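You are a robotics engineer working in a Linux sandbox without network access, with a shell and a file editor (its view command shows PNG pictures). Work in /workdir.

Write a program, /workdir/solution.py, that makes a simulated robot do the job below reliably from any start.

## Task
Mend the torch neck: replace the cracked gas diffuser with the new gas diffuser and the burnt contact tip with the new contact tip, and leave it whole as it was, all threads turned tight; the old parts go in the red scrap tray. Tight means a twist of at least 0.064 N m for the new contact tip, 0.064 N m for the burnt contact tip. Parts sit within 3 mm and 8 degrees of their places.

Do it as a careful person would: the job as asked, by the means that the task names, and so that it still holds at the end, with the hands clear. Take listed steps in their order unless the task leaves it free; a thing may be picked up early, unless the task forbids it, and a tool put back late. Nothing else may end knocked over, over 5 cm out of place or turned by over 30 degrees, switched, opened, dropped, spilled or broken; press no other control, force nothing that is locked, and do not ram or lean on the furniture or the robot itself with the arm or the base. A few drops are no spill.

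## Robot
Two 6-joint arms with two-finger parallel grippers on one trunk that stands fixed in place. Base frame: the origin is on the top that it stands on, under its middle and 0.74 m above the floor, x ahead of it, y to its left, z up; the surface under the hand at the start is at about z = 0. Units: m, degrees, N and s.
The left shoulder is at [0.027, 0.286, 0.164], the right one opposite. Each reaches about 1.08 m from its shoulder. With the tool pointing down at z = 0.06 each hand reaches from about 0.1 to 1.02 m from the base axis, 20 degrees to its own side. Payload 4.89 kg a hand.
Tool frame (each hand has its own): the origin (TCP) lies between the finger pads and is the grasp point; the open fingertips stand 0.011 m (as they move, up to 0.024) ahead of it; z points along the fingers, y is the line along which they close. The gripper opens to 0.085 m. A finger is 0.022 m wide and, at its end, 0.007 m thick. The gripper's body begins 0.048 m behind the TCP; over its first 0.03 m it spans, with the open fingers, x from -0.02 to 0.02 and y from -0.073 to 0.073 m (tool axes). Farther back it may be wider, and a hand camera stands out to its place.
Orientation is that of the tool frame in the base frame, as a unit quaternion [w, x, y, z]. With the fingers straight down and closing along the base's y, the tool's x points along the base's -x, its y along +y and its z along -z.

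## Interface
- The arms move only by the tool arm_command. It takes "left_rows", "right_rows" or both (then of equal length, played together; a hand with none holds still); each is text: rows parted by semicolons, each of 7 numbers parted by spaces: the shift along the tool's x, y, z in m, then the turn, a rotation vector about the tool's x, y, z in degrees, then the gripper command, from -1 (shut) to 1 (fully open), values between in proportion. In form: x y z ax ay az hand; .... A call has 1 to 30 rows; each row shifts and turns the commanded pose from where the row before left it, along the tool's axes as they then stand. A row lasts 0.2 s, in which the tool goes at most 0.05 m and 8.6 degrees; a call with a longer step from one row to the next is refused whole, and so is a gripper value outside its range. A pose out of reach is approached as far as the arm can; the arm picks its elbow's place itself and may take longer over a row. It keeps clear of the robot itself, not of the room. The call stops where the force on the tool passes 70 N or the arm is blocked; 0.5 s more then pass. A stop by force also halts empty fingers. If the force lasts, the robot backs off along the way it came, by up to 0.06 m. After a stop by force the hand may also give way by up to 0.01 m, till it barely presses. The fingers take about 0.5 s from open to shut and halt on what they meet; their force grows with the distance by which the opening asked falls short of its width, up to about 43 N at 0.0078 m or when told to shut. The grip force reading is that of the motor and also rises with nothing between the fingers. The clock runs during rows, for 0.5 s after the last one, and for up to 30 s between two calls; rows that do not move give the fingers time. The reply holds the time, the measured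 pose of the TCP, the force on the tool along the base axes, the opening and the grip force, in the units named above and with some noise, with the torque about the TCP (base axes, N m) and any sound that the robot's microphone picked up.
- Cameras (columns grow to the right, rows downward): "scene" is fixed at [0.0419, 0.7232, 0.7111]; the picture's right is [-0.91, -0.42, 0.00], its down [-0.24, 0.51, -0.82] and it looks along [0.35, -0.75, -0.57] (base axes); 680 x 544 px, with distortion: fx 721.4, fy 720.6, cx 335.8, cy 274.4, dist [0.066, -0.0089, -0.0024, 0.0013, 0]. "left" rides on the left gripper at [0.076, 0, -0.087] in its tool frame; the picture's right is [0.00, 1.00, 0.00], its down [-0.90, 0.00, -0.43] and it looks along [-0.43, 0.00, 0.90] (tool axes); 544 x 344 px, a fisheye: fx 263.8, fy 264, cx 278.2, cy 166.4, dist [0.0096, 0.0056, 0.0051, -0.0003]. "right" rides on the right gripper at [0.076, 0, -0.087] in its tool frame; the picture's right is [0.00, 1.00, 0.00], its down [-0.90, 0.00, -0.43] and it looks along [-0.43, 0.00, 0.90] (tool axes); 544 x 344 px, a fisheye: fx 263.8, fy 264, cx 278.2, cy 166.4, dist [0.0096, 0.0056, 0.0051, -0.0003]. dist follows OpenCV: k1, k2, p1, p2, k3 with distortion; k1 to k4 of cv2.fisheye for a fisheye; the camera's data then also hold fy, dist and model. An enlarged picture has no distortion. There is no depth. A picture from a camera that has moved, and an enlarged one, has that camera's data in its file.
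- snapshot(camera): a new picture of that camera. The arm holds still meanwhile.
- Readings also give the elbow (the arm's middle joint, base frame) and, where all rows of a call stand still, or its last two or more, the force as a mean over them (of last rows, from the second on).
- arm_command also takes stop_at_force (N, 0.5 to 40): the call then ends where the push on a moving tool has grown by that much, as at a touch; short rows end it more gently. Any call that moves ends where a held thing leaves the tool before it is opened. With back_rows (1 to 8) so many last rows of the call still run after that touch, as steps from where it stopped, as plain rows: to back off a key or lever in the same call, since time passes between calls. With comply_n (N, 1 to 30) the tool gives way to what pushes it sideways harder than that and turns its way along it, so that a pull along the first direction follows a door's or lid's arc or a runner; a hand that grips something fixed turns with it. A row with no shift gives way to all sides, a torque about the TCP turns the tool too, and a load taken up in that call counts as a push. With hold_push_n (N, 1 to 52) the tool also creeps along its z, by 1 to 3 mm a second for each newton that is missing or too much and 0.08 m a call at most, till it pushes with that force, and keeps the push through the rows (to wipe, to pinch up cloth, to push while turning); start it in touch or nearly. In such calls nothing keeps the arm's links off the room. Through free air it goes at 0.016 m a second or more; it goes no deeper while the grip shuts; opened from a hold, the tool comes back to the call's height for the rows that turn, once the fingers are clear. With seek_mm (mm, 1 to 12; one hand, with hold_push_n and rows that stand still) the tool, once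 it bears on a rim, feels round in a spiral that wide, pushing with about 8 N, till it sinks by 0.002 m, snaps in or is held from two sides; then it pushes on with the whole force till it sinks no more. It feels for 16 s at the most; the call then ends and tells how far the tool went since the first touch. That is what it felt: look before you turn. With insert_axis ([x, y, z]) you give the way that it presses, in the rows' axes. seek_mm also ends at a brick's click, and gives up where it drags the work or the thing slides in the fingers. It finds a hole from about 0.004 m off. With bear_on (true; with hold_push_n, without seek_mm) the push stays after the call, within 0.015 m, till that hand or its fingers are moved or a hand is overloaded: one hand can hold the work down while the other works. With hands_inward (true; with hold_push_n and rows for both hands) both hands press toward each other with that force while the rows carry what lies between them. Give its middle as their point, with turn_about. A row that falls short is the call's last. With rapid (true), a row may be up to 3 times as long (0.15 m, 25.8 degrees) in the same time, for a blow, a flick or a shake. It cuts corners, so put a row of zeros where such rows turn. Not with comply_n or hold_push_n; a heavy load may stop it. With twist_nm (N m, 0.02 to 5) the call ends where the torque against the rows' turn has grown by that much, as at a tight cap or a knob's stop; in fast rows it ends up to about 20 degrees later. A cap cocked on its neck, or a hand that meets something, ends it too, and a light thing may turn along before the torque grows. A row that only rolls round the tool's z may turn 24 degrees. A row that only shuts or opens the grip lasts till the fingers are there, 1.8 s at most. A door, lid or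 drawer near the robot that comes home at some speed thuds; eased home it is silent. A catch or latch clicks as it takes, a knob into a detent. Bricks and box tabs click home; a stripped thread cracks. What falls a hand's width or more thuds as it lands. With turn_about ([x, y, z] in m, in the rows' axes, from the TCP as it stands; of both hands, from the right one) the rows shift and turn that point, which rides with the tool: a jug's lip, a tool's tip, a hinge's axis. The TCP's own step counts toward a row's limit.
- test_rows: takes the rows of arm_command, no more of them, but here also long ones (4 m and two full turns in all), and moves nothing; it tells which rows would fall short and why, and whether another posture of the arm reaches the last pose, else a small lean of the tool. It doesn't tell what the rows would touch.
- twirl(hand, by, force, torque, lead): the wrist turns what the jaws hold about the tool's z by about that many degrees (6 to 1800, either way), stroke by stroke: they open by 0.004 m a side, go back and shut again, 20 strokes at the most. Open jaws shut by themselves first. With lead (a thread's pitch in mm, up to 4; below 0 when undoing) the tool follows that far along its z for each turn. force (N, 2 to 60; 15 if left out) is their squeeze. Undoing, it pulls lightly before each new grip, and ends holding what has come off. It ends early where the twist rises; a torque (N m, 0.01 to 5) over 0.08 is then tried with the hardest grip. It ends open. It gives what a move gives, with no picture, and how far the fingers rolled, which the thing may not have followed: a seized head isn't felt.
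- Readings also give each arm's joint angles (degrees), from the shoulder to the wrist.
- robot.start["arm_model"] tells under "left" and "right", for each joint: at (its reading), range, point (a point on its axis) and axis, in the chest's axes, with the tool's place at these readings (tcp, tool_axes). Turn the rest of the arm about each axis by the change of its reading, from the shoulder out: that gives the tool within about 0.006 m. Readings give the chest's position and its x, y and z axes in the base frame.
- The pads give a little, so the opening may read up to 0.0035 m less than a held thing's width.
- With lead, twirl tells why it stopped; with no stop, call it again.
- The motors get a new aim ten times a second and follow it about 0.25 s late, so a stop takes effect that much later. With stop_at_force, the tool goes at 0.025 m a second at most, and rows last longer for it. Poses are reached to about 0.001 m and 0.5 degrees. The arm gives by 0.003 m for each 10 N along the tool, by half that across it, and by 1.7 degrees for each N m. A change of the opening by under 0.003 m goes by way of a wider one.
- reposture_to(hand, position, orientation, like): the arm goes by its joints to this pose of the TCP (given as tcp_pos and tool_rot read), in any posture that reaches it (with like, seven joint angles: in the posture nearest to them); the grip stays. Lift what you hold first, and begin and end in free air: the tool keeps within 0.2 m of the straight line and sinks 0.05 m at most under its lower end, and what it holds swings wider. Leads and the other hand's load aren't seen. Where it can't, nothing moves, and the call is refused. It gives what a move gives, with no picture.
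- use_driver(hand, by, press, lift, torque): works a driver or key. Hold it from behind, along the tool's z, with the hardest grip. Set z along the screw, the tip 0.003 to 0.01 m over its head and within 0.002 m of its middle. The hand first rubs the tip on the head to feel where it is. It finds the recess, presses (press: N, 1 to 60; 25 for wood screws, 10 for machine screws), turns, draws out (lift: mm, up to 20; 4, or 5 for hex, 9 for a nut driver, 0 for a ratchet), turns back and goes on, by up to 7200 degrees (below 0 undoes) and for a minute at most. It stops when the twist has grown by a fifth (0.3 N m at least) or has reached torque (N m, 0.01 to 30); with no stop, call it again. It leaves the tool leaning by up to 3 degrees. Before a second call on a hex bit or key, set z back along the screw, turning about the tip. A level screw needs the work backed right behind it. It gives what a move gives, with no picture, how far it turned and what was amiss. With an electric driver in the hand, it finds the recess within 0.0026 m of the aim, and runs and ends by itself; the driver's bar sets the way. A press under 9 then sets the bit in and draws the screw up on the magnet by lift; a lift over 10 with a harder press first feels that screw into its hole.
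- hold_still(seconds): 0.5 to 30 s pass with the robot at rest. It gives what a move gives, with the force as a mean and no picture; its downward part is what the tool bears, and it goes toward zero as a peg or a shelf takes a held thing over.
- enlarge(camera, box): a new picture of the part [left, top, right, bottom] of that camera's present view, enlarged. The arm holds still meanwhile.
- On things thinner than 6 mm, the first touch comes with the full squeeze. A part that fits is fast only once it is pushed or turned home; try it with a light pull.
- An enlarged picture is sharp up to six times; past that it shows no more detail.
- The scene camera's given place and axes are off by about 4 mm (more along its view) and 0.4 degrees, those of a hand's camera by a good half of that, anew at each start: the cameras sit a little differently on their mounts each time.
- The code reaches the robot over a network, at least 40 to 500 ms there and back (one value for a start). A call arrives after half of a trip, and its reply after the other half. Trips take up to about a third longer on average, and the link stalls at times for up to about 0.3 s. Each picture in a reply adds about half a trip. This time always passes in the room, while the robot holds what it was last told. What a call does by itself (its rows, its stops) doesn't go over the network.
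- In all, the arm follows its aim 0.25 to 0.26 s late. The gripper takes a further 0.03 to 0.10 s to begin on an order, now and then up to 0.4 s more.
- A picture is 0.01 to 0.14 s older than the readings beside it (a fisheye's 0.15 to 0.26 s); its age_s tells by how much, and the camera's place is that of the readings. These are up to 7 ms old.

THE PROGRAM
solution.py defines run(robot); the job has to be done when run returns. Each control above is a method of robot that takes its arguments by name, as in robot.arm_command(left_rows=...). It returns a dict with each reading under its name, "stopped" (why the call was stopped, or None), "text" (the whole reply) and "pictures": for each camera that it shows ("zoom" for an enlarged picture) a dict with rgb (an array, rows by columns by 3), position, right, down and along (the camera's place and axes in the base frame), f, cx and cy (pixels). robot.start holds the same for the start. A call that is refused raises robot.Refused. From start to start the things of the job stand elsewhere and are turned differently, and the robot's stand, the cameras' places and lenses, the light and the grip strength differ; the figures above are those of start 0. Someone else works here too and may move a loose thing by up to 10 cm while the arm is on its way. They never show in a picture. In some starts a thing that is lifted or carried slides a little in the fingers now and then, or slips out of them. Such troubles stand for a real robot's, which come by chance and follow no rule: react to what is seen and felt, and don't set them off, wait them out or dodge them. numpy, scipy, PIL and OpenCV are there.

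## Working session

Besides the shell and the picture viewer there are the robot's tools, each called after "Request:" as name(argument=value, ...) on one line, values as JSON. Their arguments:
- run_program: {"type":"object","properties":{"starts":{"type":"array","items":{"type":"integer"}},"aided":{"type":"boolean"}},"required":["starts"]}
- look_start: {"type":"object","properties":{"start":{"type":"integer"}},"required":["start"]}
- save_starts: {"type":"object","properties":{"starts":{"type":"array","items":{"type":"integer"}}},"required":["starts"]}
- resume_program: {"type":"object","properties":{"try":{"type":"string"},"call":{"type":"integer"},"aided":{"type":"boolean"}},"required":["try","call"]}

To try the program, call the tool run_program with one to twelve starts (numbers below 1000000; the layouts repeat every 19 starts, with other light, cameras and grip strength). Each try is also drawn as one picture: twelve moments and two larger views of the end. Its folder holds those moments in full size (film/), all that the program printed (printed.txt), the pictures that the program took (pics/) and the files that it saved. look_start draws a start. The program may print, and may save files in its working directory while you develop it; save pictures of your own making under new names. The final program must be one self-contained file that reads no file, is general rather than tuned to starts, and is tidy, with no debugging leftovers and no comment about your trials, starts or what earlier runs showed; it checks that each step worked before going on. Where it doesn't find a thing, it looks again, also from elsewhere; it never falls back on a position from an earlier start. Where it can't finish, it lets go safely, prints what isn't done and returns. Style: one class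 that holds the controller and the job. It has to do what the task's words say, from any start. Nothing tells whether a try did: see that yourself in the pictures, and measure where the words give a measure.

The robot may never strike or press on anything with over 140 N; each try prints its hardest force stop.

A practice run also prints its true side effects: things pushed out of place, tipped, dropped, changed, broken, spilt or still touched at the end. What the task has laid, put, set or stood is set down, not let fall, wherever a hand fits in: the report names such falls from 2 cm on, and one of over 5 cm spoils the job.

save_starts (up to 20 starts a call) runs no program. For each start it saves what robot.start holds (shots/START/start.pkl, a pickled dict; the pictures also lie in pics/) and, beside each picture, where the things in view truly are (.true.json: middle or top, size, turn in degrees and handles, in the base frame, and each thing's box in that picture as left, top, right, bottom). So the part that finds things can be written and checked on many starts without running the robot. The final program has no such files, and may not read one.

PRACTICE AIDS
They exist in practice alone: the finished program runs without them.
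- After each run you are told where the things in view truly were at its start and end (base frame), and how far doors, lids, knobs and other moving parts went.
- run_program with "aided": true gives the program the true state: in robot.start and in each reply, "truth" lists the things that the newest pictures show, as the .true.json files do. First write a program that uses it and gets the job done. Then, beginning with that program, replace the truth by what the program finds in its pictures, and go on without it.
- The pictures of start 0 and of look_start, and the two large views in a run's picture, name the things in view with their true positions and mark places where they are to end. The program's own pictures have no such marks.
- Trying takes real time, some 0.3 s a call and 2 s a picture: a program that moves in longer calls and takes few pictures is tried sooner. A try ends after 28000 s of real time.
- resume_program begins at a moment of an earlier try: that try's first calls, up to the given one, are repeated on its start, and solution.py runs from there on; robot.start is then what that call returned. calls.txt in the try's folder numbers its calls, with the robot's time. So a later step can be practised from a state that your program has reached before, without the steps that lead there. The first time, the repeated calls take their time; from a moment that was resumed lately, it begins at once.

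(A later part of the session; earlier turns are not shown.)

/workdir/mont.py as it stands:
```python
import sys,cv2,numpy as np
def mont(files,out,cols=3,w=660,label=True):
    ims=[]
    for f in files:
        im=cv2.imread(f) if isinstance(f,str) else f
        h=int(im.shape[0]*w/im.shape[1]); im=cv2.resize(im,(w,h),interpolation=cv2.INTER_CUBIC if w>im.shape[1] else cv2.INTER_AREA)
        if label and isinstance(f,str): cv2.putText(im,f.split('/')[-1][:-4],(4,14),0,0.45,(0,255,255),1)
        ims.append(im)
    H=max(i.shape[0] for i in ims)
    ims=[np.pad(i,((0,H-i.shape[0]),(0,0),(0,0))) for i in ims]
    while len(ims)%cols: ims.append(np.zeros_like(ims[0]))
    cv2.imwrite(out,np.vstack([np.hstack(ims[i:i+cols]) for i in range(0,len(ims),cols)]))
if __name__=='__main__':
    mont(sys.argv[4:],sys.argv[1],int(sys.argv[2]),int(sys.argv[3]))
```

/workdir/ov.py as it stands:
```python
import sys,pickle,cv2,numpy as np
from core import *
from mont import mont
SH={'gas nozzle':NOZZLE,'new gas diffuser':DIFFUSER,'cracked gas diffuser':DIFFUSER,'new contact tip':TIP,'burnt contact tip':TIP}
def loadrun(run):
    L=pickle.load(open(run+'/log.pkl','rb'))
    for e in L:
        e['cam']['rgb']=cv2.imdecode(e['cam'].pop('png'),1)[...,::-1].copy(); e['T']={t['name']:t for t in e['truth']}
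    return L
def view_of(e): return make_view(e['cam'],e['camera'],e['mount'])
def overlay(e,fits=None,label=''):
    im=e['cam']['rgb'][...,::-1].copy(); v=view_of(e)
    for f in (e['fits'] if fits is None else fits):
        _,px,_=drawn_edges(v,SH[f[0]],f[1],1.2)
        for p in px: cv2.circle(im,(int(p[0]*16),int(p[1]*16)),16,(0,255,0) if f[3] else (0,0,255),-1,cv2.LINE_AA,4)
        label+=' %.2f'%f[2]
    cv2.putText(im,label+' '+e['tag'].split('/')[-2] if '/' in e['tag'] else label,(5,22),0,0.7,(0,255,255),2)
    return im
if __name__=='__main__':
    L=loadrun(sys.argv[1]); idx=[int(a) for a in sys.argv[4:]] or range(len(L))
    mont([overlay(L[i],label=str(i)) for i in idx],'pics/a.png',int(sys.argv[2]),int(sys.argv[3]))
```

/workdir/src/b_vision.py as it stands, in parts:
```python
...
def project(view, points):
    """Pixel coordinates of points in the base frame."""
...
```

View /workdir/runs/023_start191/film.png

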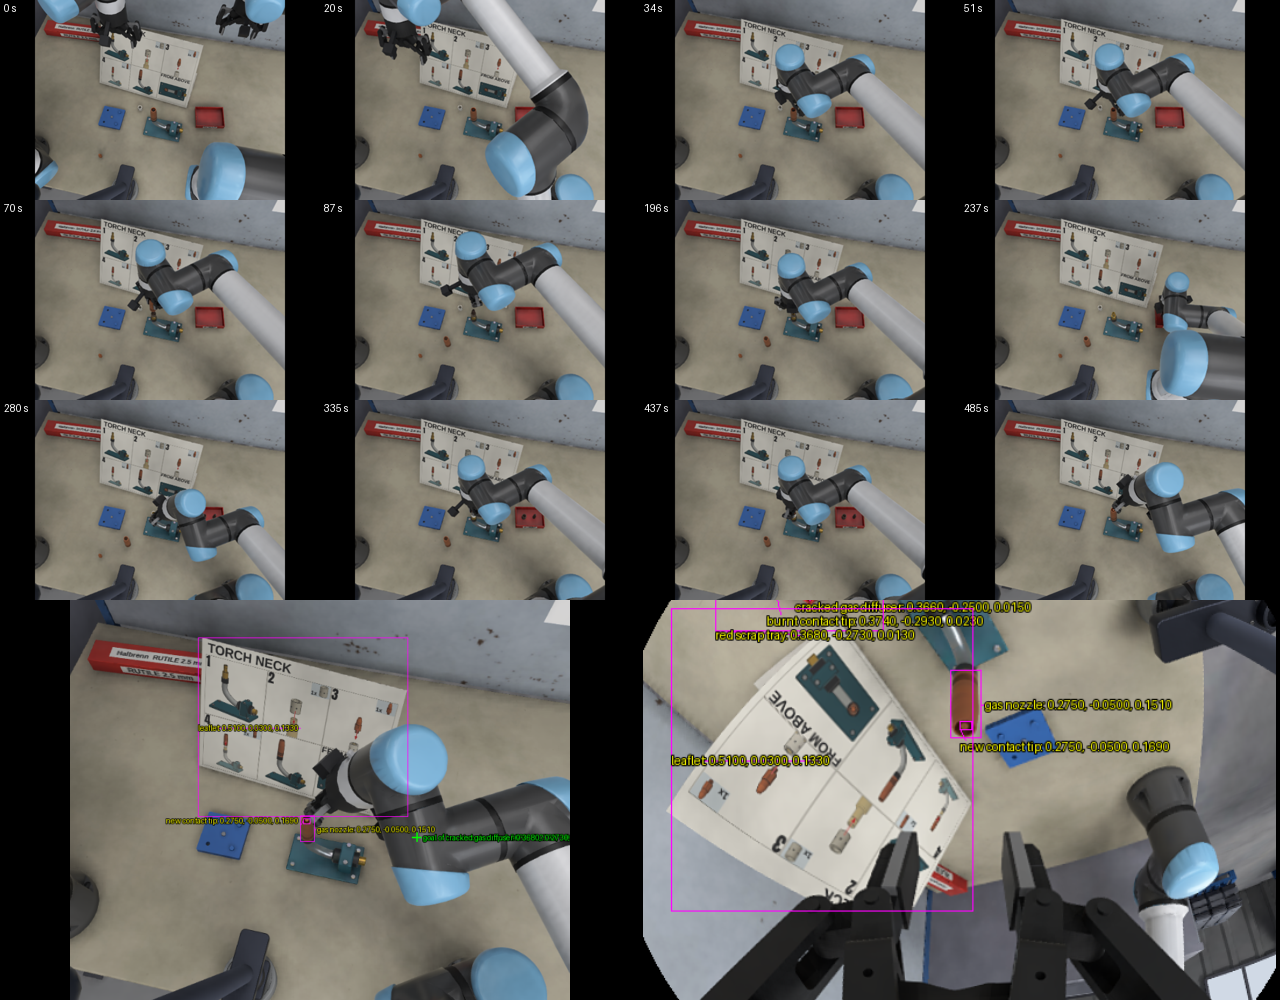

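```bash
cd /workdir && cat > m1.py <<'E'
from ov import *
L=loadrun('runs/023_start200')
ims=[]
for i in (0,1,2,3,8,9,10,11):
    e=L[i]; im=cv2.resize(e['cam']['rgb'][...,::-1],None,fx=1.75,fy=1.75,interpolation=cv2.INTER_CUBIC); v=view_of(e)
    for z in (0,0.1,0.2,0.3,0.4):
        for a in np.arange(0,6.28,0.3):
            p=project(v,[0.06*np.cos(a),0.06*np.sin(a),z])*1.75; cv2.circle(im,(int(p[0]),int(p[1])),1,(0,255,0) if z in(0,0.2,0.4) else (0,0,255),-1)
    ims.append(im)
mont(ims[:4]+ims[5:6]+ims[7:],'pics/a.png',2,952)
E
python3 m1.py; ls runs/023_start191/film; grep -h "would meet\|meet the" runs/*/out.txt runs/*/printed.txt | cut -c1-250 | sort | uniq -c | sort -rn | head -5; grep -l "tip10" runs/*/out.txt | xargs tail -n 8 | cut -c1-200
```

```text
00_0s.png
01_20s.png
02_34s.png
03_51s.png
04_70s.png
05_87s.png
06_196s.png
07_237s.png
08_280s.png
09_335s.png
10_437s.png
11_485s.png
      1 R tray5 70 right hand would fall short: row 2 (row 2: the arm would meet the robot's body; short by 0.137 m and 0.0 degrees; another posture of the arm reaches the last pose)
      1 R tray5 140 right hand would fall short: row 2 (row 2: the arm would meet the robot's body; short by 0.137 m and 0.0 degrees; another posture of the arm reaches the last pose)
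      1 R tray5 0 right hand would fall short: row 2 (row 2: the arm would meet the robot's body; short by 0.12 m and 0.0 degrees; no clear posture reaches the last pose from here; it does with the tool turned by [-15.0, 0.0, 0.0] degrees about the
      1 R tray4 70 right hand would fall short: row 2 (row 2: the arm would meet the robot's body; short by 0.007 m and 0.0 degrees; no clear posture reaches the last pose from here; it does with the tool turned by [-14.0, -6.0, 0.0] degrees about t
      1 R tray4 140 right hand would fall short: row 2 (row 2: the arm would meet the robot's body; short by 0.004 m and 0.0 degrees; no clear posture reaches the last pose from here; it does with the tool turned by [11.0, -10.0, 0.0] degrees about t
==> runs/012_start0/out.txt <==
L tray3 0 left hand would fall short: row 2 (row 2: the arm would meet the other arm; short by 0.166 m and 0.0 degrees; no clear posture reaches the last pose from here; it does with the tool turned b
L tray3 -90 left hand would fall short: row 2 (row 2: the arm would meet the other arm; short by 0.205 m and 0.0 degrees; no clear posture reaches the last pose from here; it does with the tool turned
L tip10 0 left hand would fall short: row 2 (row 2: the arm would meet the robot's body; short by 0.187 m and 0.0 degrees; no clear posture reaches the last pose from here; it does with the tool turne
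L tip10 -90 left hand would fall short: row 2 (row 2: the arm would meet the robot's body; short by 0.184 m and 0.0 degrees; no clear posture reaches the last pose from here; it does with the tool tur
L dif14 0 every row is in reach
L dif14 -90 every row is in reach
L tip11 0 left hand would fall short: row 2 (row 2: the arm would meet the robot's body; short by 0.007 m and 0.0 degrees; no clear posture reaches the last pose from here; it does with the tool turne
L tip11 -90 left hand would fall short: row 2 (row 2: the arm would meet the robot's body; short by 0.007 m and 0.0 degrees; no clear posture reaches the last pose from here; it does with the tool tur

==> runs/013_start0/out.txt <==
140 [-160.8, -13.8, 0.0, 78.9, 65.2, 89.9, -20.6] [0.1576, 0.3952, 0.5781] None
R tip10 ['ok', 'ok', 'ok']
R dif14 ['ok', 'ok', 'ok']
R tip11 ['ok', 'ok', 'ok']
R tip14 ['ok', 'ok', 'ok']
R d18 ['ok', 'ok', 'ok']
R x ["row 3:  robot's body  0.011 ", "row 3:  robot's body  0.015 ", 'ok']
R y ['row 1:  other arm  0.065 ', 'row 1:  other arm  0.065 ', 'row 1:  other arm  0.067 ']
```

View /workdir/pics/a.png

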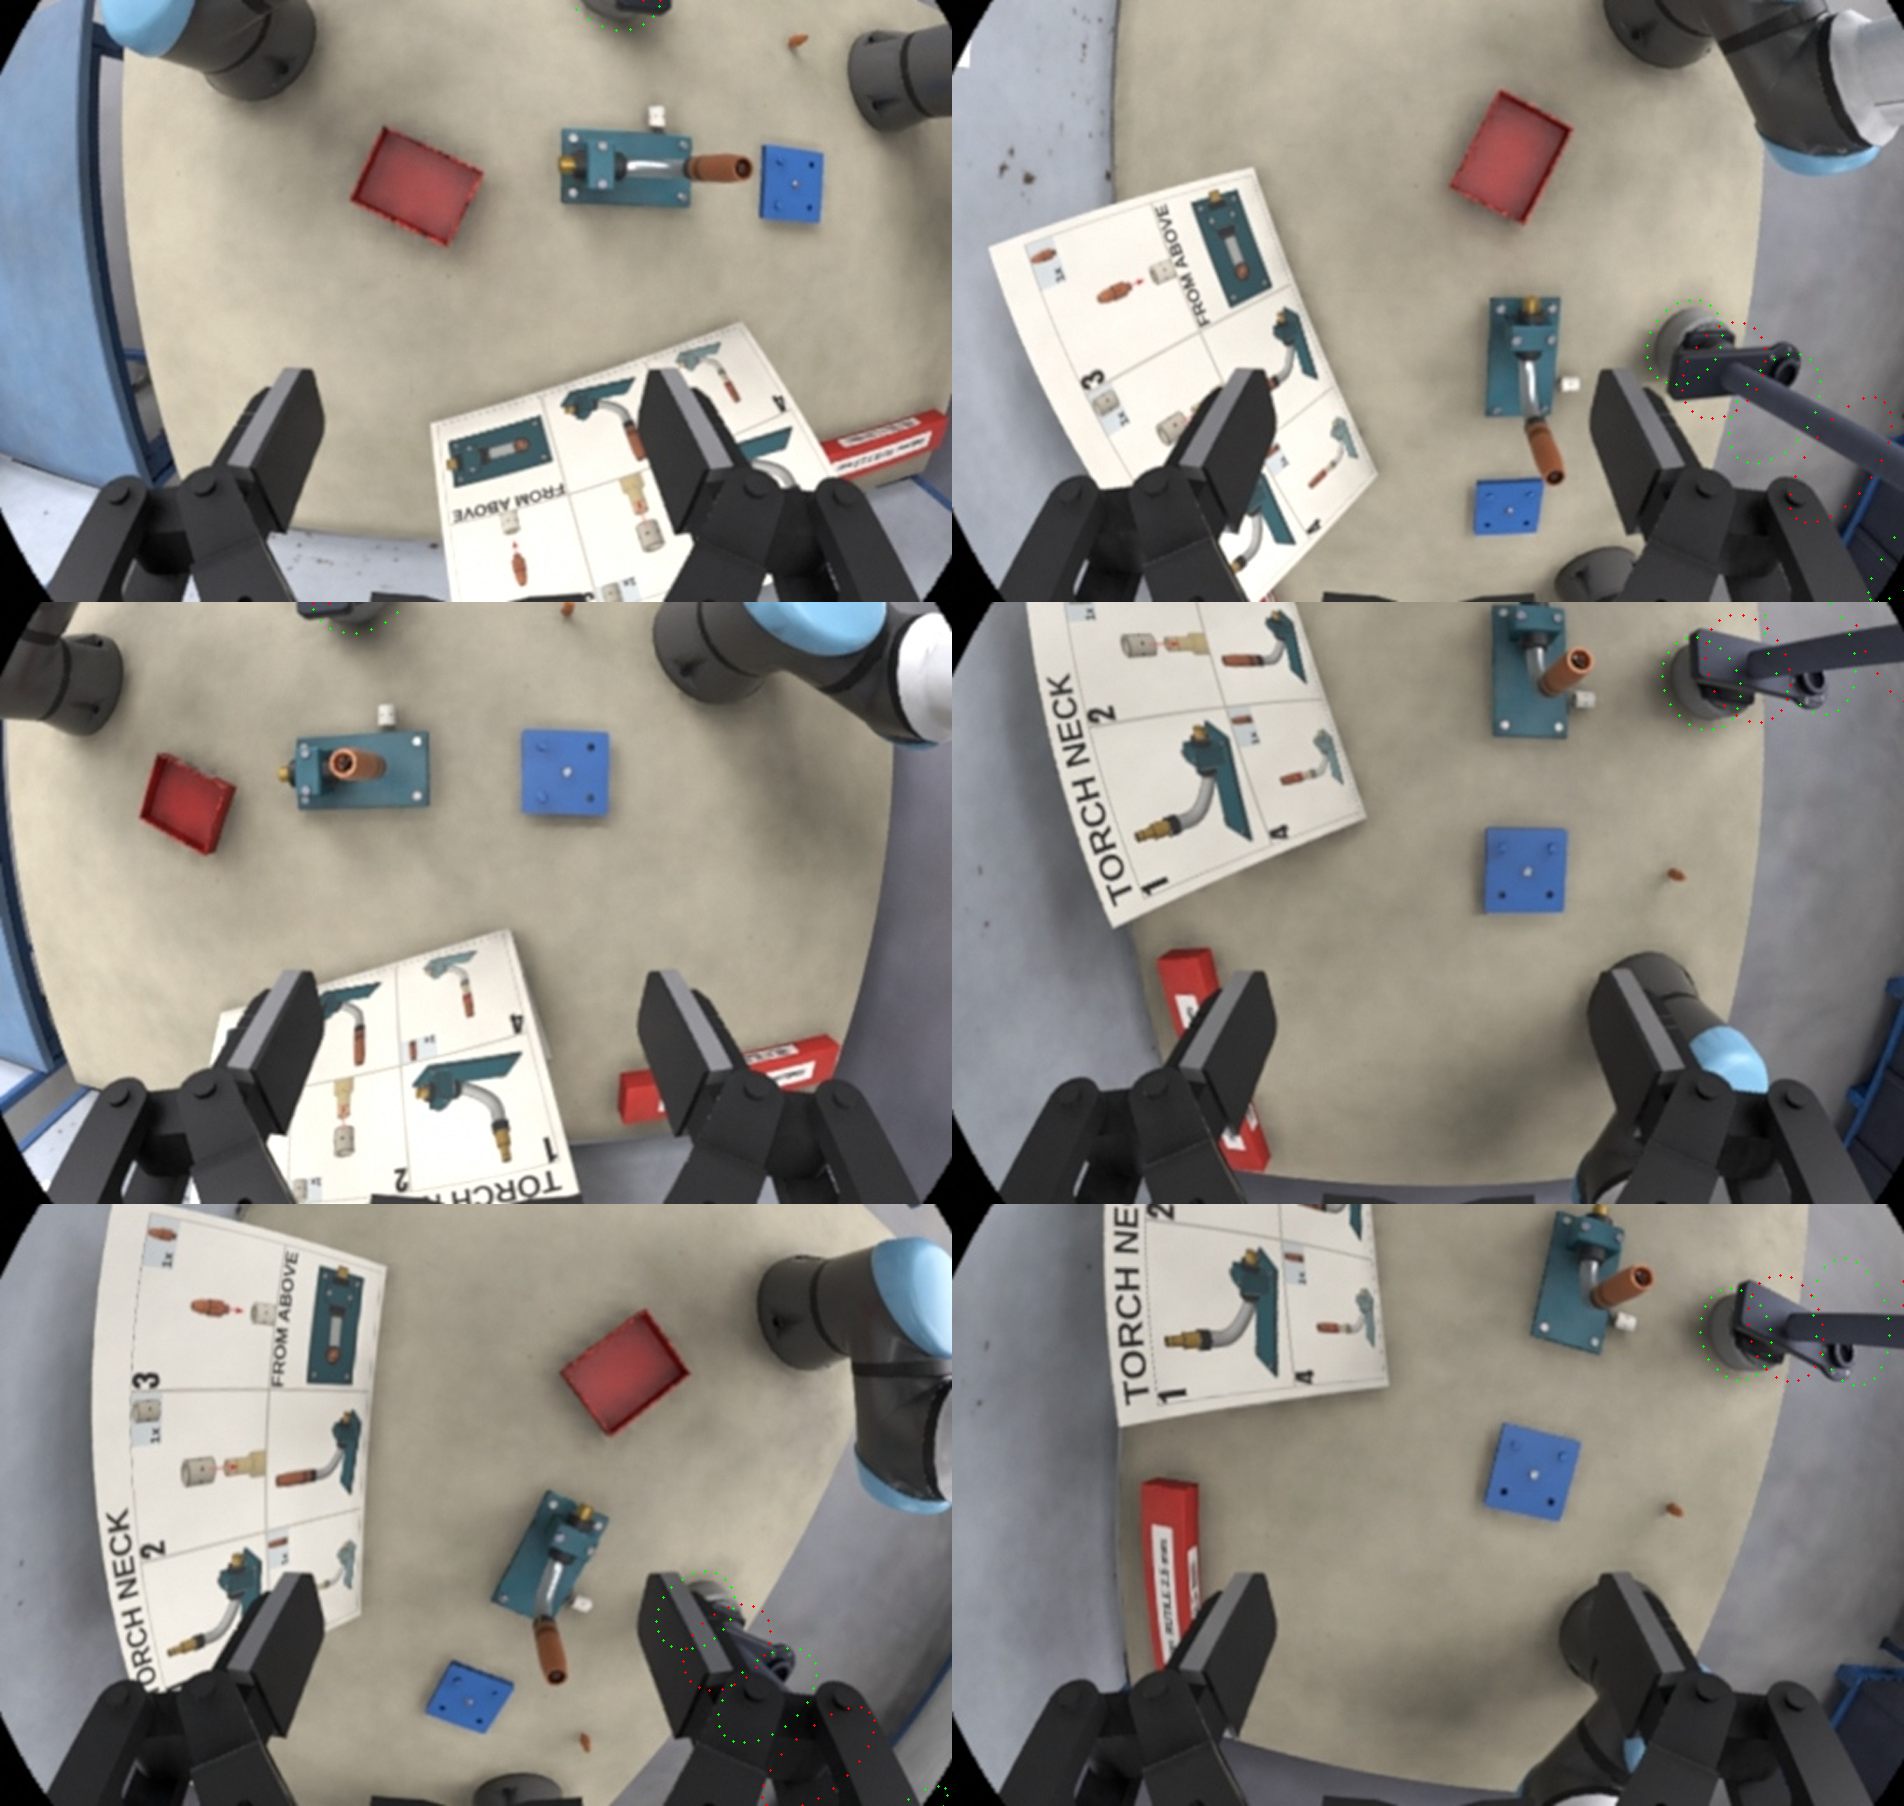

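```bash
cd /workdir && cat src/a_model.py
```

```text
"""Mend a welding torch neck: swap its gas diffuser and contact tip, then refit the gas nozzle.

The right arm does the work and sees with its own camera, which it calibrates on the nozzle.
Poses are 4 x 4 matrices in the base frame; lengths are in metres unless marked as mm.
"""
from collections import namedtuple
from itertools import product
from types import SimpleNamespace

import cv2
import numpy as np
from scipy.spatial.distance import cdist
from scipy.spatial.transform import Rotation

MM = 0.001
UP = np.array([0.0, 0.0, 1.0])

# ---------------------------------------------------------------------------------- the things

# A turned part in its own frame (z along its axis from its foot, mm): outer and inner profile and
# the circles that show as edges, all as (z, radius); its hexagon as (z low, z high, across flats);
# its width between the fingers; the height at which it is gripped, and how far ahead of the TCP
# that point then lies; the height of its foot over the torch's collar when it is home.
Shape = namedtuple("Shape", "outer bore rings hexagon width grip ahead seat")
NOZZLE = Shape(((0, 12.55), (53, 12.55), (77, 9.9)), ((0, 9.8), (53, 9.8), (77, 8)),
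               ((0, 12.55), (0, 9.8), (7.2, 12.55), (19.2, 12.55), (77, 9.9), (77, 8)),
               None, 25, 40, 12, 0)
DIFFUSER = Shape(((0, 9), (0.5, 9.4), (21.5, 9.4), (22, 9)),
                 ((0, 7.1), (0.6, 6.4), (21.4, 6.4), (22, 7.1)),
                 ((0.5, 9.4), (0.6, 6.4), (21.5, 9.4), (21.4, 6.4)), None, 19, 11, 18, 22)
TIP = Shape(((0, 4), (6.1, 4), (6.1, 5.7), (28.5, 5.7), (36.8, 3.25)), ((0, 0), (36.8, 0)),
            ((0, 4), (20.5, 5.7), (36.8, 3.25), (36.8, 0.65)), (6.1, 20.5, 12.9), 13, 14, 19, 38.3)
COLLAR_HEIGHT = 0.113
STEM_TOP = 0.0444
THREAD_PITCH_MM = 1.25
TIGHTENING_TORQUE = 0.15
TRAY_FLOOR = 0.004

# Colours as log ratios to the table's (red to green, blue to green, brightness), and their spread.
Colour = namedtuple("Colour", "tone spread")
TEAL = Colour((-0.40, 0.20, -0.35), (0.16, 0.14, 0.5))
BLUE = Colour((-0.60, 0.60, -0.40), (0.25, 0.22, 0.5))
RED = Colour((0.95, 0.10, -0.60), (0.40, 0.18, 0.7))
PAPER = Colour((-0.02, 0.04, 0.45), (0.10, 0.10, 0.25))
COPPER = Colour((0.45, -0.30, -0.50), (0.18, 0.16, 0.6))
WHITE = Colour((-0.02, 0.04, 0.05), (0.08, 0.08, 0.6))
BURNT = Colour((0.22, -0.01, -1.10), (0.14, 0.10, 0.4))
SCORCHED = Colour((0.10, -0.07, -0.55), (0.09, 0.09, 0.3))


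def grid(xs, ys, zs, value):
    """Rows of x, y, z (given in mm) and a value, for every combination."""
    return np.array([(x * MM, y * MM, z * MM, value) for x, y, z in product(xs, ys, zs)])


def border(half_x, half_y, z, value, spacing=20):
    """Rows as from grid, along the sides of a level rectangle."""
    xs, ys = (np.linspace(-half, half, int(2 * half / spacing) + 2) for half in (half_x, half_y))
    return np.vstack([grid(xs, ys[[0, -1]], [z], value), grid(xs[[0, -1]], ys, [z], value)])


def plate_probes(half_x, half_y, z):
    return np.vstack([border(half_x - 3, half_y - 3, z, 1), border(half_x + 4, half_y + 4, z, -1)])


# The larger things, each in its own frame on the table. Probes are points that have the colour (1)
# or lack it (-1); the body is a set of balls (x, y, z, radius) that the hand keeps off.
Fixture = namedtuple("Fixture", "colour probes turns body")
NECK_ON_STAND = np.array([0.0, 0.0385, COLLAR_HEIGHT])
STAND = Fixture(TEAL, plate_probes(40, 77.5, 8), range(0, 180, 2), np.vstack([
    grid(range(-40, 41, 5), np.arange(-77.5, 78, 5), [8], 0),
    grid([-30, 30], [-67, 66], [8], 7 * MM),
    grid(range(-20, 21, 10), [-56, -46, -36], range(15, 56, 10), 8 * MM),
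    grid([0], range(-78, -25, 10), [34], 17 * MM),
    *[grid([0], [50 * np.sin(a) - 11.5], [84 - 50 * np.cos(a)], 11 * MM)
      for a in np.linspace(-0.1, np.pi / 2, 14)],
    grid([0], [38.5], range(94, 108, 4), 13 * MM),
    grid([0], [38.5], range(112, 125, 4), 10 * MM)]))
STEM = grid([0], [38.5], range(128, 153, 4), 8 * MM)
TRAY = Fixture(RED, plate_probes(60, 45, 26), range(0, 180, 4),
               np.vstack([border(58, 43, z, 3 * MM, 5) for z in (12, 24)]))
PEG_PLATE = Fixture(BLUE, plate_probes(45, 45, 12), range(0, 90, 3), np.vstack([
    grid(range(-45, 46, 5), range(-45, 46, 5), [12], 0)]))
LEAFLET = Fixture(PAPER, np.vstack([
    grid([6], range(-200, 201, 25), [0], 1), grid([-8], range(-200, 201, 25), [0], -1),
    *[grid([z * 0.364], [-y, y], [z], value)
      for z in (0, 60, 120, 180) for y, value in ((203, 1), (218, -1))]]),
    range(-60, 61, 2), np.vstack([
        grid([z * 0.364, 193 - z * 0.364], range(-210, 211, 15), [z], 8 * MM) for z in range(0, 271, 15)]))

# ----------------------------------------------------------------------------------- the robot

OPEN = 0.085
ARM_BASES = {"left": np.array([0.06, 0.42, 0.0]), "right": np.array([0.06, -0.42, 0.0])}
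TRUNK = np.vstack([grid([0], [0], range(0, 600, 30), 0.06), grid([60], [-420, 420], [0, 60, 120], 0.1)])
WRIST_BEHIND_TCP = 0.242
WRIST_LINK = 0.1
WRIST_SIDEWAYS = 0.134
ROWS_ABOVE_FINGERS = 185
SURVEY_STATIONS = ((0.30, -0.15, 0), (0.33, -0.14, 90), (0.30, 0.15, 0), (0.33, 0.20, 90))
CALIBRATION_VIEWS = ((140, 0, 0.045), (50, 22, 0.07), (50, -30, 0.06), (-40, 0, 0.045))
CLEARANCE = 0.012
LEAST_SUPPORT = 0.36
CELL = 0.003
TABLE = np.stack(np.meshgrid(np.arange(-0.03, 0.7, CELL), np.arange(-0.5, 0.5, CELL), [0.0]), -1)[:, :, 0]


def hand_boxes(opening):
    """Boxes round the hand with a margin (tool frame): lower corners and upper corners."""
    half = opening / 2 / MM
    boxes = np.array([
        (-12, 12, half + 8.5, 17, 24.5), (-13, 13, half + 15, -14, 18), (-18, 18, half + 31, -36, -14),
        (-24, 24, min(half + 46, 78), -56, -35), (-24, 24, 68 + half / 4, -100, -55),
        (-43, 43, 43, -200, -95), (38, 102, 26, -130, -78), (-59, -30, 22, -125, -79)]) * MM
    return boxes[:, [0, 2, 3]] * [1, -1, 1], boxes[:, [1, 2, 4]]


# ------------------------------------------------------------------------------------ geometry

def unit(v):
    v = np.asarray(v, float)
    return v / np.maximum(np.linalg.norm(v, axis=-1, keepdims=True), 1e-12)


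def turn(vector):
    """The rotation matrix of a rotation vector in degrees."""
    return cv2.Rodrigues(np.radians(np.asarray(vector, float)))[0]


def turn_of(matrix):
    """The rotation vector, in degrees, of a rotation matrix."""
    return Rotation.from_matrix(matrix).as_rotvec(degrees=True)


def wrapped(angle, period=360):
    return (angle + period / 2) % period - period / 2


def bearing(vector):
    return np.degrees(np.arctan2(vector[1], vector[0]))


def angle_between(a, b):
    return np.degrees(np.arccos(np.clip(a @ b, -1, 1)))


def pose_of(position=(0, 0, 0), axes=np.eye(3)):
    pose = np.eye(4)
    pose[:3, :3], pose[:3, 3] = axes, position
    return pose


def placed(pose, points):
    return np.asarray(points, float) @ pose[:3, :3].T + pose[:3, 3]


def shifted(pose, by):
    return pose_of(pose[:3, 3] + by, pose[:3, :3])


def backed(pose, distance):
    return shifted(pose, -distance * pose[:3, 2])


def at_height(pose, z):
    return shifted(pose, UP * (z - pose[2, 3]))


def turned(pose, vector, about):
    """The pose turned by a rotation vector (base axes, degrees) about a point."""
    return pose_of(about - turn(vector) @ about, turn(vector)) @ pose


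def distance(a, b):
    return np.linalg.norm(a[:3, 3] - b[:3, 3])


def length_of(shape):
    return shape.outer[-1][0] * MM


def middle_of(shape, pose):
    return placed(pose, UP * length_of(shape) / 2)


def is_standing(pose):
    return abs(pose[2, 2]) > 0.8


def balls_of(shape, pose):
    """A part as a row of balls (x, y, z, radius)."""
    radius = shape.width / 2 * MM
    heights = np.linspace(0.6 * radius, length_of(shape) - 0.6 * radius, 7)
    return np.column_stack([placed(pose, heights[:, None] * UP), np.full(7, 1.1 * radius)])


def resting_poses(shape, point):
    """The ways in which a part can stand or lie with its middle over a point of a level surface."""
    poses = [pose_of(point, turn(a * UP)) for a in range(0, 60, 12 if shape.hexagon else 60)]
    for a in np.arange(0, 180 if shape is DIFFUSER else 360, 0.25 / length_of(shape)):
        axes = turn(a * UP) @ turn([0, 90, 0]) @ turn(30 * UP)
        poses.append(backed(pose_of(point + UP * shape.width / 2 * MM, axes), length_of(shape) / 2))
    return poses


def hand_pose(position, heading, lean=0):
    """The tool pointing down. At heading 0 its camera faces the robot; a lean below 0 lowers it."""
    return pose_of(position, turn(heading * UP) @ turn([0, 180 + lean, 0]))


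def pan_of(tool):
    """The angle of the right arm's first joint at a pose of the tool."""
    wrist = (backed(tool, WRIST_BEHIND_TCP)[:3, 3] - ARM_BASES["right"])[:2]
    return bearing(wrist) - np.degrees(np.arcsin(min(1, WRIST_SIDEWAYS / np.linalg.norm(wrist))))


def heading_of(tool):
    """The tool's heading, counted on the side on which the last joint has its range."""
    pan = pan_of(tool)
    return pan + wrapped(bearing(tool[:3, 1]) - 90 - pan)


def wrist_balls(tool):
    """The right arm's wrist joints as balls (x, y, z, radius)."""
    sideways = turn(pan_of(tool) * UP)[:, 1]
    outer = backed(tool, WRIST_BEHIND_TCP)[:3, 3]
    inner = outer - WRIST_LINK * unit(np.cross(tool[:3, 2], sideways))
    centres = [outer, (outer + inner) / 2, *(inner - k * WRIST_SIDEWAYS * sideways for k in (0, 0.5, 1, 1.4))]
    return np.column_stack([centres, np.full(len(centres), 0.06)])


def between(start, goal, step):
    """Poses on the straight way to goal, at most step and 8 degrees apart."""
    spin = (heading_of(goal) - heading_of(start)) * UP
    rest = turn_of(turn(-spin) @ goal[:3, :3] @ start[:3, :3].T)
    count = int(max(distance(start, goal) / step, (np.linalg.norm(spin) + np.linalg.norm(rest)) / 8)) + 1
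    return [pose_of((1 - t) * start[:3, 3] + t * goal[:3, 3], turn(t * spin) @ turn(t * rest) @ start[:3, :3])
            for t in np.arange(1, count + 1) / count]


def rows_through(poses, opening):
    """The rows that lead from the first pose through the others."""
    steps = [np.linalg.inv(a) @ b for a, b in zip(poses, poses[1:])]
    grip = np.clip(2 * opening / OPEN - 1, -1, 1)
    return ";".join(" ".join(f"{v:.6f}" for v in (*step[:3, 3], *turn_of(step[:3, :3]), grip))
                    for step in steps)


def gaps(tool, opening, obstacles, load=None):
    """The room round each box of the hand, the wrist and the load (balls); below 0 is a collision."""
    low, high = hand_boxes(opening)
    local = placed(np.linalg.inv(tool), obstacles[:, :3])[:, None]
    outside = np.maximum(low - local, local - high)
    away = np.linalg.norm(np.maximum(outside, 0), axis=2) + np.minimum(outside.max(2), 0)
    over_table = tool[2, 3] + np.minimum(low * tool[2, :3], high * tool[2, :3]).sum(1)
    room = list(np.minimum((away - obstacles[:, 3:]).min(0), over_table))
    for balls in (wrist_balls(tool), *([] if load is None else [load])):
        apart = cdist(balls[:, :3], obstacles[:, :3]) - obstacles[:, 3]
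        room.append((np.minimum(apart.min(1), balls[:, 2]) - balls[:, 3]).min())
    return np.array(room)


def grasp_on(shape, pose, heading, lean):
    """The tool's pose round a part, its fingertips off the surface now and once the part stands."""
    tool = backed(hand_pose(placed(pose, UP * shape.grip * MM), heading, lean), shape.ahead * MM)
    axis, foot = head_up(shape, pose, tool)[:3, 2:].T
    floor = foot[2] if is_standing(pose) else middle_of(shape, pose)[2] - shape.width / 2 * MM
    tips = np.array([[-11, 0, 24], [11, 0, 24]]) * MM
    tool = shifted(tool, UP * max(0, max(floor, 0) + 0.002 - placed(tool, tips)[:, 2].min()))
    return shifted(tool, axis * max(0, 0.004 - ((placed(tool, tips) - foot) @ axis).min()))


def standoff_of(shape, pose, tool):
    """The tool drawn back along its axis until its fingertips are well clear of a part."""
    balls = balls_of(shape, np.linalg.inv(tool) @ pose)
    return backed(tool, 0.033 - (balls[:, 2] - balls[:, 3]).min())



def skew_of(hold):
    """The angle between the tool's axis and that of a part, given in the tool's frame."""
    return angle_between(-UP, hold[:3, 2])


def head_up(shape, pose, tool):
    """The same place of a part; the diffuser, alike at both ends, with its top toward the tool."""
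    if shape is DIFFUSER and pose[:3, 2] @ tool[:3, 2] > 0:
        return pose @ pose_of(UP * length_of(shape), turn([180, 0, 0]))
    return pose


def lies_within(pose, half_x, half_y, point):
    """Whether a point is over a rectangle in the frame of a pose."""
    return bool(np.all(np.abs(placed(np.linalg.inv(pose), point)[:2]) < [half_x, half_y]))


def lowest_of(shape, pose):
    """The height of a part's lowest point."""
    return min(pose[2, 3] + (z * pose[2, 2] - radius * np.hypot(*pose[:2, 2])) * MM for z, radius in shape.outer)
```

```bash
cd /workdir && cat src/b_vision.py
```

```text
# -------------------------------------------------------------------------------------- vision

def camera_of(picture):
    axes = np.column_stack([picture[k] for k in ("right", "down", "along")])
    return pose_of(picture["position"], Rotation.from_matrix(axes).as_matrix())


def make_view(picture, camera, mount):
    """A picture with its geometry; mount is the camera's true pose relative to the nominal one."""
    aim = np.linalg.inv(camera) @ camera_of(picture)
    fisheye = np.asarray(picture["dist"], float) if picture.get("model") == "fisheye" else None
    rgb = np.asarray(picture["rgb"], np.float32)[:None if fisheye is None else ROWS_ABOVE_FINGERS]
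    return SimpleNamespace(
        camera=camera, aim=aim, pose=camera @ mount @ aim, rgb=rgb, smooth=cv2.GaussianBlur(rgb, (0, 0), 1.0),
        focal=np.array([picture["f"], picture.get("fy", picture["f"])], float),
        centre=np.array([picture["cx"], picture["cy"]], float), fisheye=fisheye, gripper=None)


def project(view, points):
    """Pixel coordinates of points in the base frame."""
    local = (np.asarray(points, float) - view.pose[:3, 3]) @ view.pose[:3, :3]
    if view.fisheye is None:
        return local[..., :2] / np.maximum(local[..., 2:], 1e-6) * view.focal + view.centre
    angle = np.arctan2(np.linalg.norm(local[..., :2], axis=-1), local[..., 2])
    bent = angle * np.polyval([*view.fisheye[::-1], 1.0], np.minimum(angle, 1.5) ** 2)
    return unit(local[..., :2]) * bent[..., None] * view.focal + view.centre


def back_project(view, pixel, point, normal):
    """Where a pixel's ray in an enlarged picture meets the plane through point with that normal."""
    eye, ray = view.pose[:3, 3], view.pose[:3, :3] @ [*((pixel - view.centre) / view.focal), 1]
    return eye + ray * ((point - eye) @ normal) / (ray @ normal)


def pixels_per_mm(view, point):
    return view.focal[0] * MM / max((point - view.pose[:3, 3]) @ view.pose[:3, 2], 0.02)


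def sample(image, pixels):
    """An image's values at pixel coordinates (rows by columns by 2)."""
    return cv2.remap(image, np.asarray(pixels, np.float32), None, cv2.INTER_LINEAR,
                     borderMode=cv2.BORDER_REPLICATE)


def in_picture(view, pixels):
    return np.all((pixels >= 2) & (pixels < np.array(view.rgb.shape[1::-1]) - 3), axis=-1)


def tone_of(rgb, table):
    red, green, blue = np.moveaxis(np.log((rgb + 2) / (table + 2)), -1, 0)
    return np.stack([red - green, blue - green, (red + green + blue) / 3], -1).astype(np.float32)


def likeness(tone, colour):
    """How much tones resemble a colour, from 0 to 1."""
    return np.exp(-0.5 * (((tone - colour.tone) / colour.spread) ** 2).sum(-1)).astype(np.float32)


def from_above(views, images, height):
    """The mean of the views' images over the table's cells, as if all lay at that height."""
    total = count = 0
    for view, image in zip(views, images):
        pixels = project(view, TABLE + height * UP)
        seen = in_picture(view, pixels) & (np.linalg.norm(pixels - view.centre, axis=-1) < view.focal[0])
        total, count = total + sample(image, pixels) * seen, count + seen
    return (total / np.maximum(count, 1)).astype(np.float32)


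def scan(views, table, fixture):
    """Where a fixture stands, and how well the views agree with that (1 at best)."""
    images = [np.minimum(4 * likeness(tone_of(v.rgb, table), fixture.colour), 2) - 1 for v in views]
    pad = int(np.linalg.norm(fixture.probes[:, :2], axis=1).max() / CELL) + 2
    maps = {z: np.pad(from_above(views, images, z), pad) for z in set(fixture.probes[:, 2])}
    rows, columns = TABLE.shape[:2]
    found = []
    for angle in fixture.turns:
        cells = np.rint(fixture.probes[:, :3] @ turn(angle * UP).T / CELL).astype(int) + pad
        score = sum(maps[z][v:v + rows, u:u + columns] * np.float32(sign)
                    for (u, v, _), (z, sign) in zip(cells, fixture.probes[:, 2:]))
        _, best, _, (u, v) = cv2.minMaxLoc(score)
        found.append((pose_of(TABLE[v, u], turn(angle * UP)), best / len(cells)))
    return max(found, key=lambda item: item[1])


def material(shape, points):
    """Which points (the part's frame, mm) lie within the part."""
    z, radius = points[..., 2], np.linalg.norm(points[..., :2], axis=-1)
    outer = np.interp(z, *np.transpose(shape.outer))
    if shape.hexagon:
        low, high, flats = shape.hexagon
        off_flat = np.arctan2(points[..., 1], points[..., 0]) % (np.pi / 3) - np.pi / 6
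        outer = np.where((z > low + 0.1) & (z < high - 0.1), flats / 2 / np.cos(off_flat), outer)
    bore = np.interp(z, *np.transpose(shape.bore))
    return ((z > 0.1) & (z < shape.outer[-1][0] - 0.1) & (radius < outer - 0.1)
            & ((radius > bore + 0.1) | (bore == 0)))


def on_circle(z, radius, angle):
    return np.stack([radius * np.cos(angle), radius * np.sin(angle), z + 0 * angle], -1)


def outline(shape, eye, step):
    """Points and tangents of the edges that show from eye (the part's frame, mm)."""
    points, tangents = [], []

    def line(a, b):
        count = max(1, int(np.linalg.norm(b - a) / step))
        points.append(a + (np.arange(count)[:, None] + 0.5) / count * (b - a))
        tangents.append(np.tile(unit(b - a), (count, 1)))

    for z, radius in shape.rings:
        angles = np.linspace(0, 2 * np.pi, max(8, int(2 * np.pi * radius / step)), endpoint=False)
        points.append(on_circle(z, radius, angles))
        tangents.append(on_circle(0, 1, angles + np.pi / 2))
    for (z0, r0), (z1, r1) in zip(shape.outer, shape.outer[1:]):
        if z1 - z0 > 2:
            cosine = (r0 + (r1 - r0) / (z1 - z0) * (eye[2] - z0)) / max(np.hypot(*eye[:2]), 1e-6)
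            for side in (-1, 1) if abs(cosine) < 1 else ():
                angle = np.arctan2(eye[1], eye[0]) + side * np.arccos(cosine)
                line(on_circle(z0, r0, angle), on_circle(z1, r1, angle))
    if shape.hexagon:
        *heights, flats = shape.hexagon
        lower, upper = (on_circle(z, flats / np.sqrt(3), np.arange(7) * np.pi / 3) for z in heights)
        for k in range(6):
            line(lower[k], lower[k + 1])
            line(upper[k], upper[k + 1])
            line(lower[k], upper[k])
    points, tangents = np.concatenate(points), np.concatenate(tangents)
    along_sight = np.r_[0.3, 0.6, 1:12, 12:length_of(shape) / MM + 5:2.5]
    seen = ~material(shape, points[:, None] + unit(eye - points)[:, None] * along_sight[:, None]).any(1)
    return points[seen], tangents[seen]


def drawn_edges(view, shape, pose, step):
    """A part's visible edge points in its own frame and in pixels, and their normals in pixels.

    Of a part in the gripper, the edges next to the finger pads are left out.
    """
    points, tangents = outline(shape, placed(np.linalg.inv(pose), view.pose[:3, 3]) / MM, step)
    if view.gripper is not None:
        free = np.abs(points @ pose[:3, :3].T @ view.gripper[:3, 1]) < shape.width / 2 - 1.6
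        points, tangents = points[free], tangents[free]
    pixels = project(view, placed(pose, points * MM))
    along = unit(project(view, placed(pose, (points + 0.1 * tangents) * MM)) - pixels)
    return points * MM, pixels, along[:, ::-1] * [1, -1]


def nearest_edges(view, pixels, normals, reach):
    """For each point, the offset along its normal to the likeliest edge, and that edge's weight."""
    steps = np.arange(-int(reach) - 3, int(reach) + 4.0)
    track = pixels[:, None] + normals[:, None] * steps[:, None]
    sideways = 1.5 * normals[:, None, ::-1] * [1, -1]
    left, centre, right = (sample(view.smooth, track + k * sideways) for k in (-1, 0, 1))
    slope = np.linalg.norm(np.gradient((left + centre + right) / 3, axis=1), axis=2)
    peaks = (slope >= np.roll(slope, 1, 1)) & (slope > np.roll(slope, -1, 1))
    peaks &= slope > 0.5 * np.linalg.norm(left - right, axis=2)
    strength = np.maximum(slope * peaks - 0.8, 0)
    strength /= strength + 3.0
    best = np.argmax((strength * np.exp(-(steps / reach) ** 2))[:, 1:-1], 1) + 1
    rows = np.arange(len(best))
    a, b, c = (slope[rows, best + k] for k in (-1, 0, 1))
    offsets = steps[best] + np.clip(0.5 * (c - a) / np.maximum(2 * b - a - c, 1e-6), -0.5, 0.5)
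    return offsets, strength[rows, best] * in_picture(view, pixels)


def fit(views, shape, pose, freedom, basis=np.eye(3), mount=None):
    """Pull a part's model onto the edges in some views; support is the share of edges that show.

    freedom: how far it may shift (mm) and turn (degrees) along the axes of basis. Given a first
    guess of the camera's mount, that is estimated too.
    """
    spread = np.array([*freedom, *(() if mount is None else (2.5, 2.5, 5, 0.25, 0.25, 0.25))], float)
    middle = middle_of(shape, pose)

    def solved(x):
        x = x * spread
        true_mount = None if mount is None else mount @ pose_of(x[6:9] * MM, turn(x[9:]))
        for view in () if mount is None else views:
            view.pose = view.camera @ true_mount @ view.aim
        return shifted(turned(pose, basis @ x[3:6], middle), basis @ x[:3] * MM), true_mount

    def misfit(x):
        now, _ = solved(x)
        return np.concatenate([((project(view, placed(now, points)) - edges) * normals).sum(1) / span
                               for view, points, edges, normals, span in matches])

    x = np.zeros(len(spread))
    for window in (1.3, 1.0, 0.75, 0.55, 0.4, 0.3, 0.3, 0.3):
        now, _ = solved(x)
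        matches, weights = [], []
        for view in views:
            points, pixels, normals = drawn_edges(view, shape, now, 0.7)
            reach = max(window * pixels_per_mm(view, middle), 2.0)
            offsets, weight = nearest_edges(view, pixels, normals, reach)
            matches.append((view, points, pixels + normals * offsets[:, None], normals, reach / 2))
            weights.append(weight)
        weights = np.concatenate(weights)
        for _ in range(2):
            error = misfit(x)
            jacobian = np.column_stack([(misfit(x + 1e-3 * d) - error) / 1e-3 for d in np.eye(len(x))])
            weighted = jacobian.T * weights / (1 + error ** 2) ** 2
            x = x - np.linalg.solve(weighted @ jacobian + np.eye(len(x)), weighted @ error + x)
    support = np.mean(weights * np.exp(-misfit(x) ** 2 / 2))
    now, true_mount = solved(x)
    return SimpleNamespace(pose=now, support=support, mount=true_mount)


def edge_maps(view, shrink):
    """For eight directions, how well each pixel of the shrunken picture lies on such an edge."""
    small = cv2.resize(view.rgb, None, fx=shrink, fy=shrink, interpolation=cv2.INTER_AREA)
    dy, dx = np.gradient(cv2.GaussianBlur(small, (0, 0), 0.8), axis=(0, 1))
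    slopes = [np.linalg.norm(dx * np.cos(a) + dy * np.sin(a), axis=2) for a in np.arange(8) * np.pi / 8]
    strengths = [np.maximum(slopes[k] - 1.3 * slopes[k - 4] - 1.0, 0) for k in range(8)]
    return [cv2.GaussianBlur((s / (s + 6.0)).astype(np.float32), (0, 0), 0.7) for s in strengths]


def hunt(view, shape, guesses, reach, normal=UP, keep=4):
    """Slide guessed poses within a plane by up to reach; gives those that cover most edges."""
    scale = pixels_per_mm(view, middle_of(shape, guesses[0]))
    shrink = min(1.0, 1 / (0.45 * scale))
    span = int(reach / MM * scale * shrink) + 1
    pad = 2 * span + 2
    maps = [np.pad(m, pad) for m in edge_maps(view, shrink)]
    limit = np.array(maps[0].shape[::-1]) - span - 1
    found = []
    for pose in guesses:
        _, pixels, normals = drawn_edges(view, shape, pose, 1.5)
        cells = np.clip(np.rint((pixels + 0.5) * shrink - 0.5).astype(int) + pad, span, limit)
        bins = np.rint(np.arctan2(normals[:, 1], normals[:, 0]) / (np.pi / 8)).astype(int) % 8
        score = sum(maps[k][v - span:v + span + 1, u - span:u + span + 1] for (u, v), k in zip(cells, bins))
        _, best, _, where = cv2.minMaxLoc(score / len(cells))
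        middle = middle_of(shape, pose)
        pixel = project(view, middle) + (np.array(where) - span) / shrink
        found.append((best, shifted(pose, back_project(view, pixel, middle, normal) - middle)))
    return [pose for _, pose in sorted(found, key=lambda item: -item[0])[:keep]]


def tone_at(view, table, shape, pose):
    """The tone that a picture shows where a part would be."""
    heights, angles = np.meshgrid(np.linspace(0.15, 0.95, 12) * length_of(shape) / MM, np.arange(24) / 3.8)
    points = on_circle(heights, 0.85 * np.interp(heights, *np.transpose(shape.outer)), angles)
    return np.median(tone_of(sample(view.smooth, project(view, placed(pose, points * MM))), table), (0, 1))


def likely_spots(views, table, part, leaflet, count):
    """Points over the table where the views show a patch of a part's size and hue, best first."""
    size = part.shape.width * 0.4
    disc = cv2.getStructuringElement(cv2.MORPH_ELLIPSE, (2 * int(size) + 1,) * 2)
    images = []
    for view in views:
        tone = tone_of(view.rgb, table)
        tone[..., 2] = part.colour.tone[2]
        paleness = np.log((view.rgb + 2) / (table + 2)).min(2).astype(np.float32)
        light, dark = (cv2.morphologyEx(paleness, kind, disc) for kind in (cv2.MORPH_TOPHAT, cv2.MORPH_BLACKHAT))
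        patch = likeness(tone, part.colour) * np.clip(np.maximum(light, dark) / 0.15 - 0.3, 0, 1)
        near, far = (cv2.GaussianBlur(patch, (0, 0), k * size) for k in (0.4, 1.0))
        images.append(np.sqrt(np.maximum(near - far, 0)))
        if leaflet is not None:
            corners = project(view, placed(leaflet, LEAFLET.body[:, :3] - [0.006, 0, 0]))
            cv2.fillConvexPoly(images[-1], cv2.convexHull(np.rint(corners).astype(np.int32)), 0)
    plan = from_above(views, images, 0.018)
    for x, y, _, radius in TRUNK[TRUNK[:, 2] == 0]:
        plan[np.linalg.norm(TABLE - [x, y, 0], axis=2) < radius + 0.01] = 0
    if leaflet is not None:
        plan[placed(np.linalg.inv(leaflet), TABLE)[..., 0] > 0.05] *= 0.5
    rows, columns = np.nonzero((plan == cv2.dilate(plan, np.ones((13, 13)))) & (plan > 0.2))
    best = np.argsort(-plan[rows, columns])[:count]
    return list(TABLE[rows[best], columns[best]])
```

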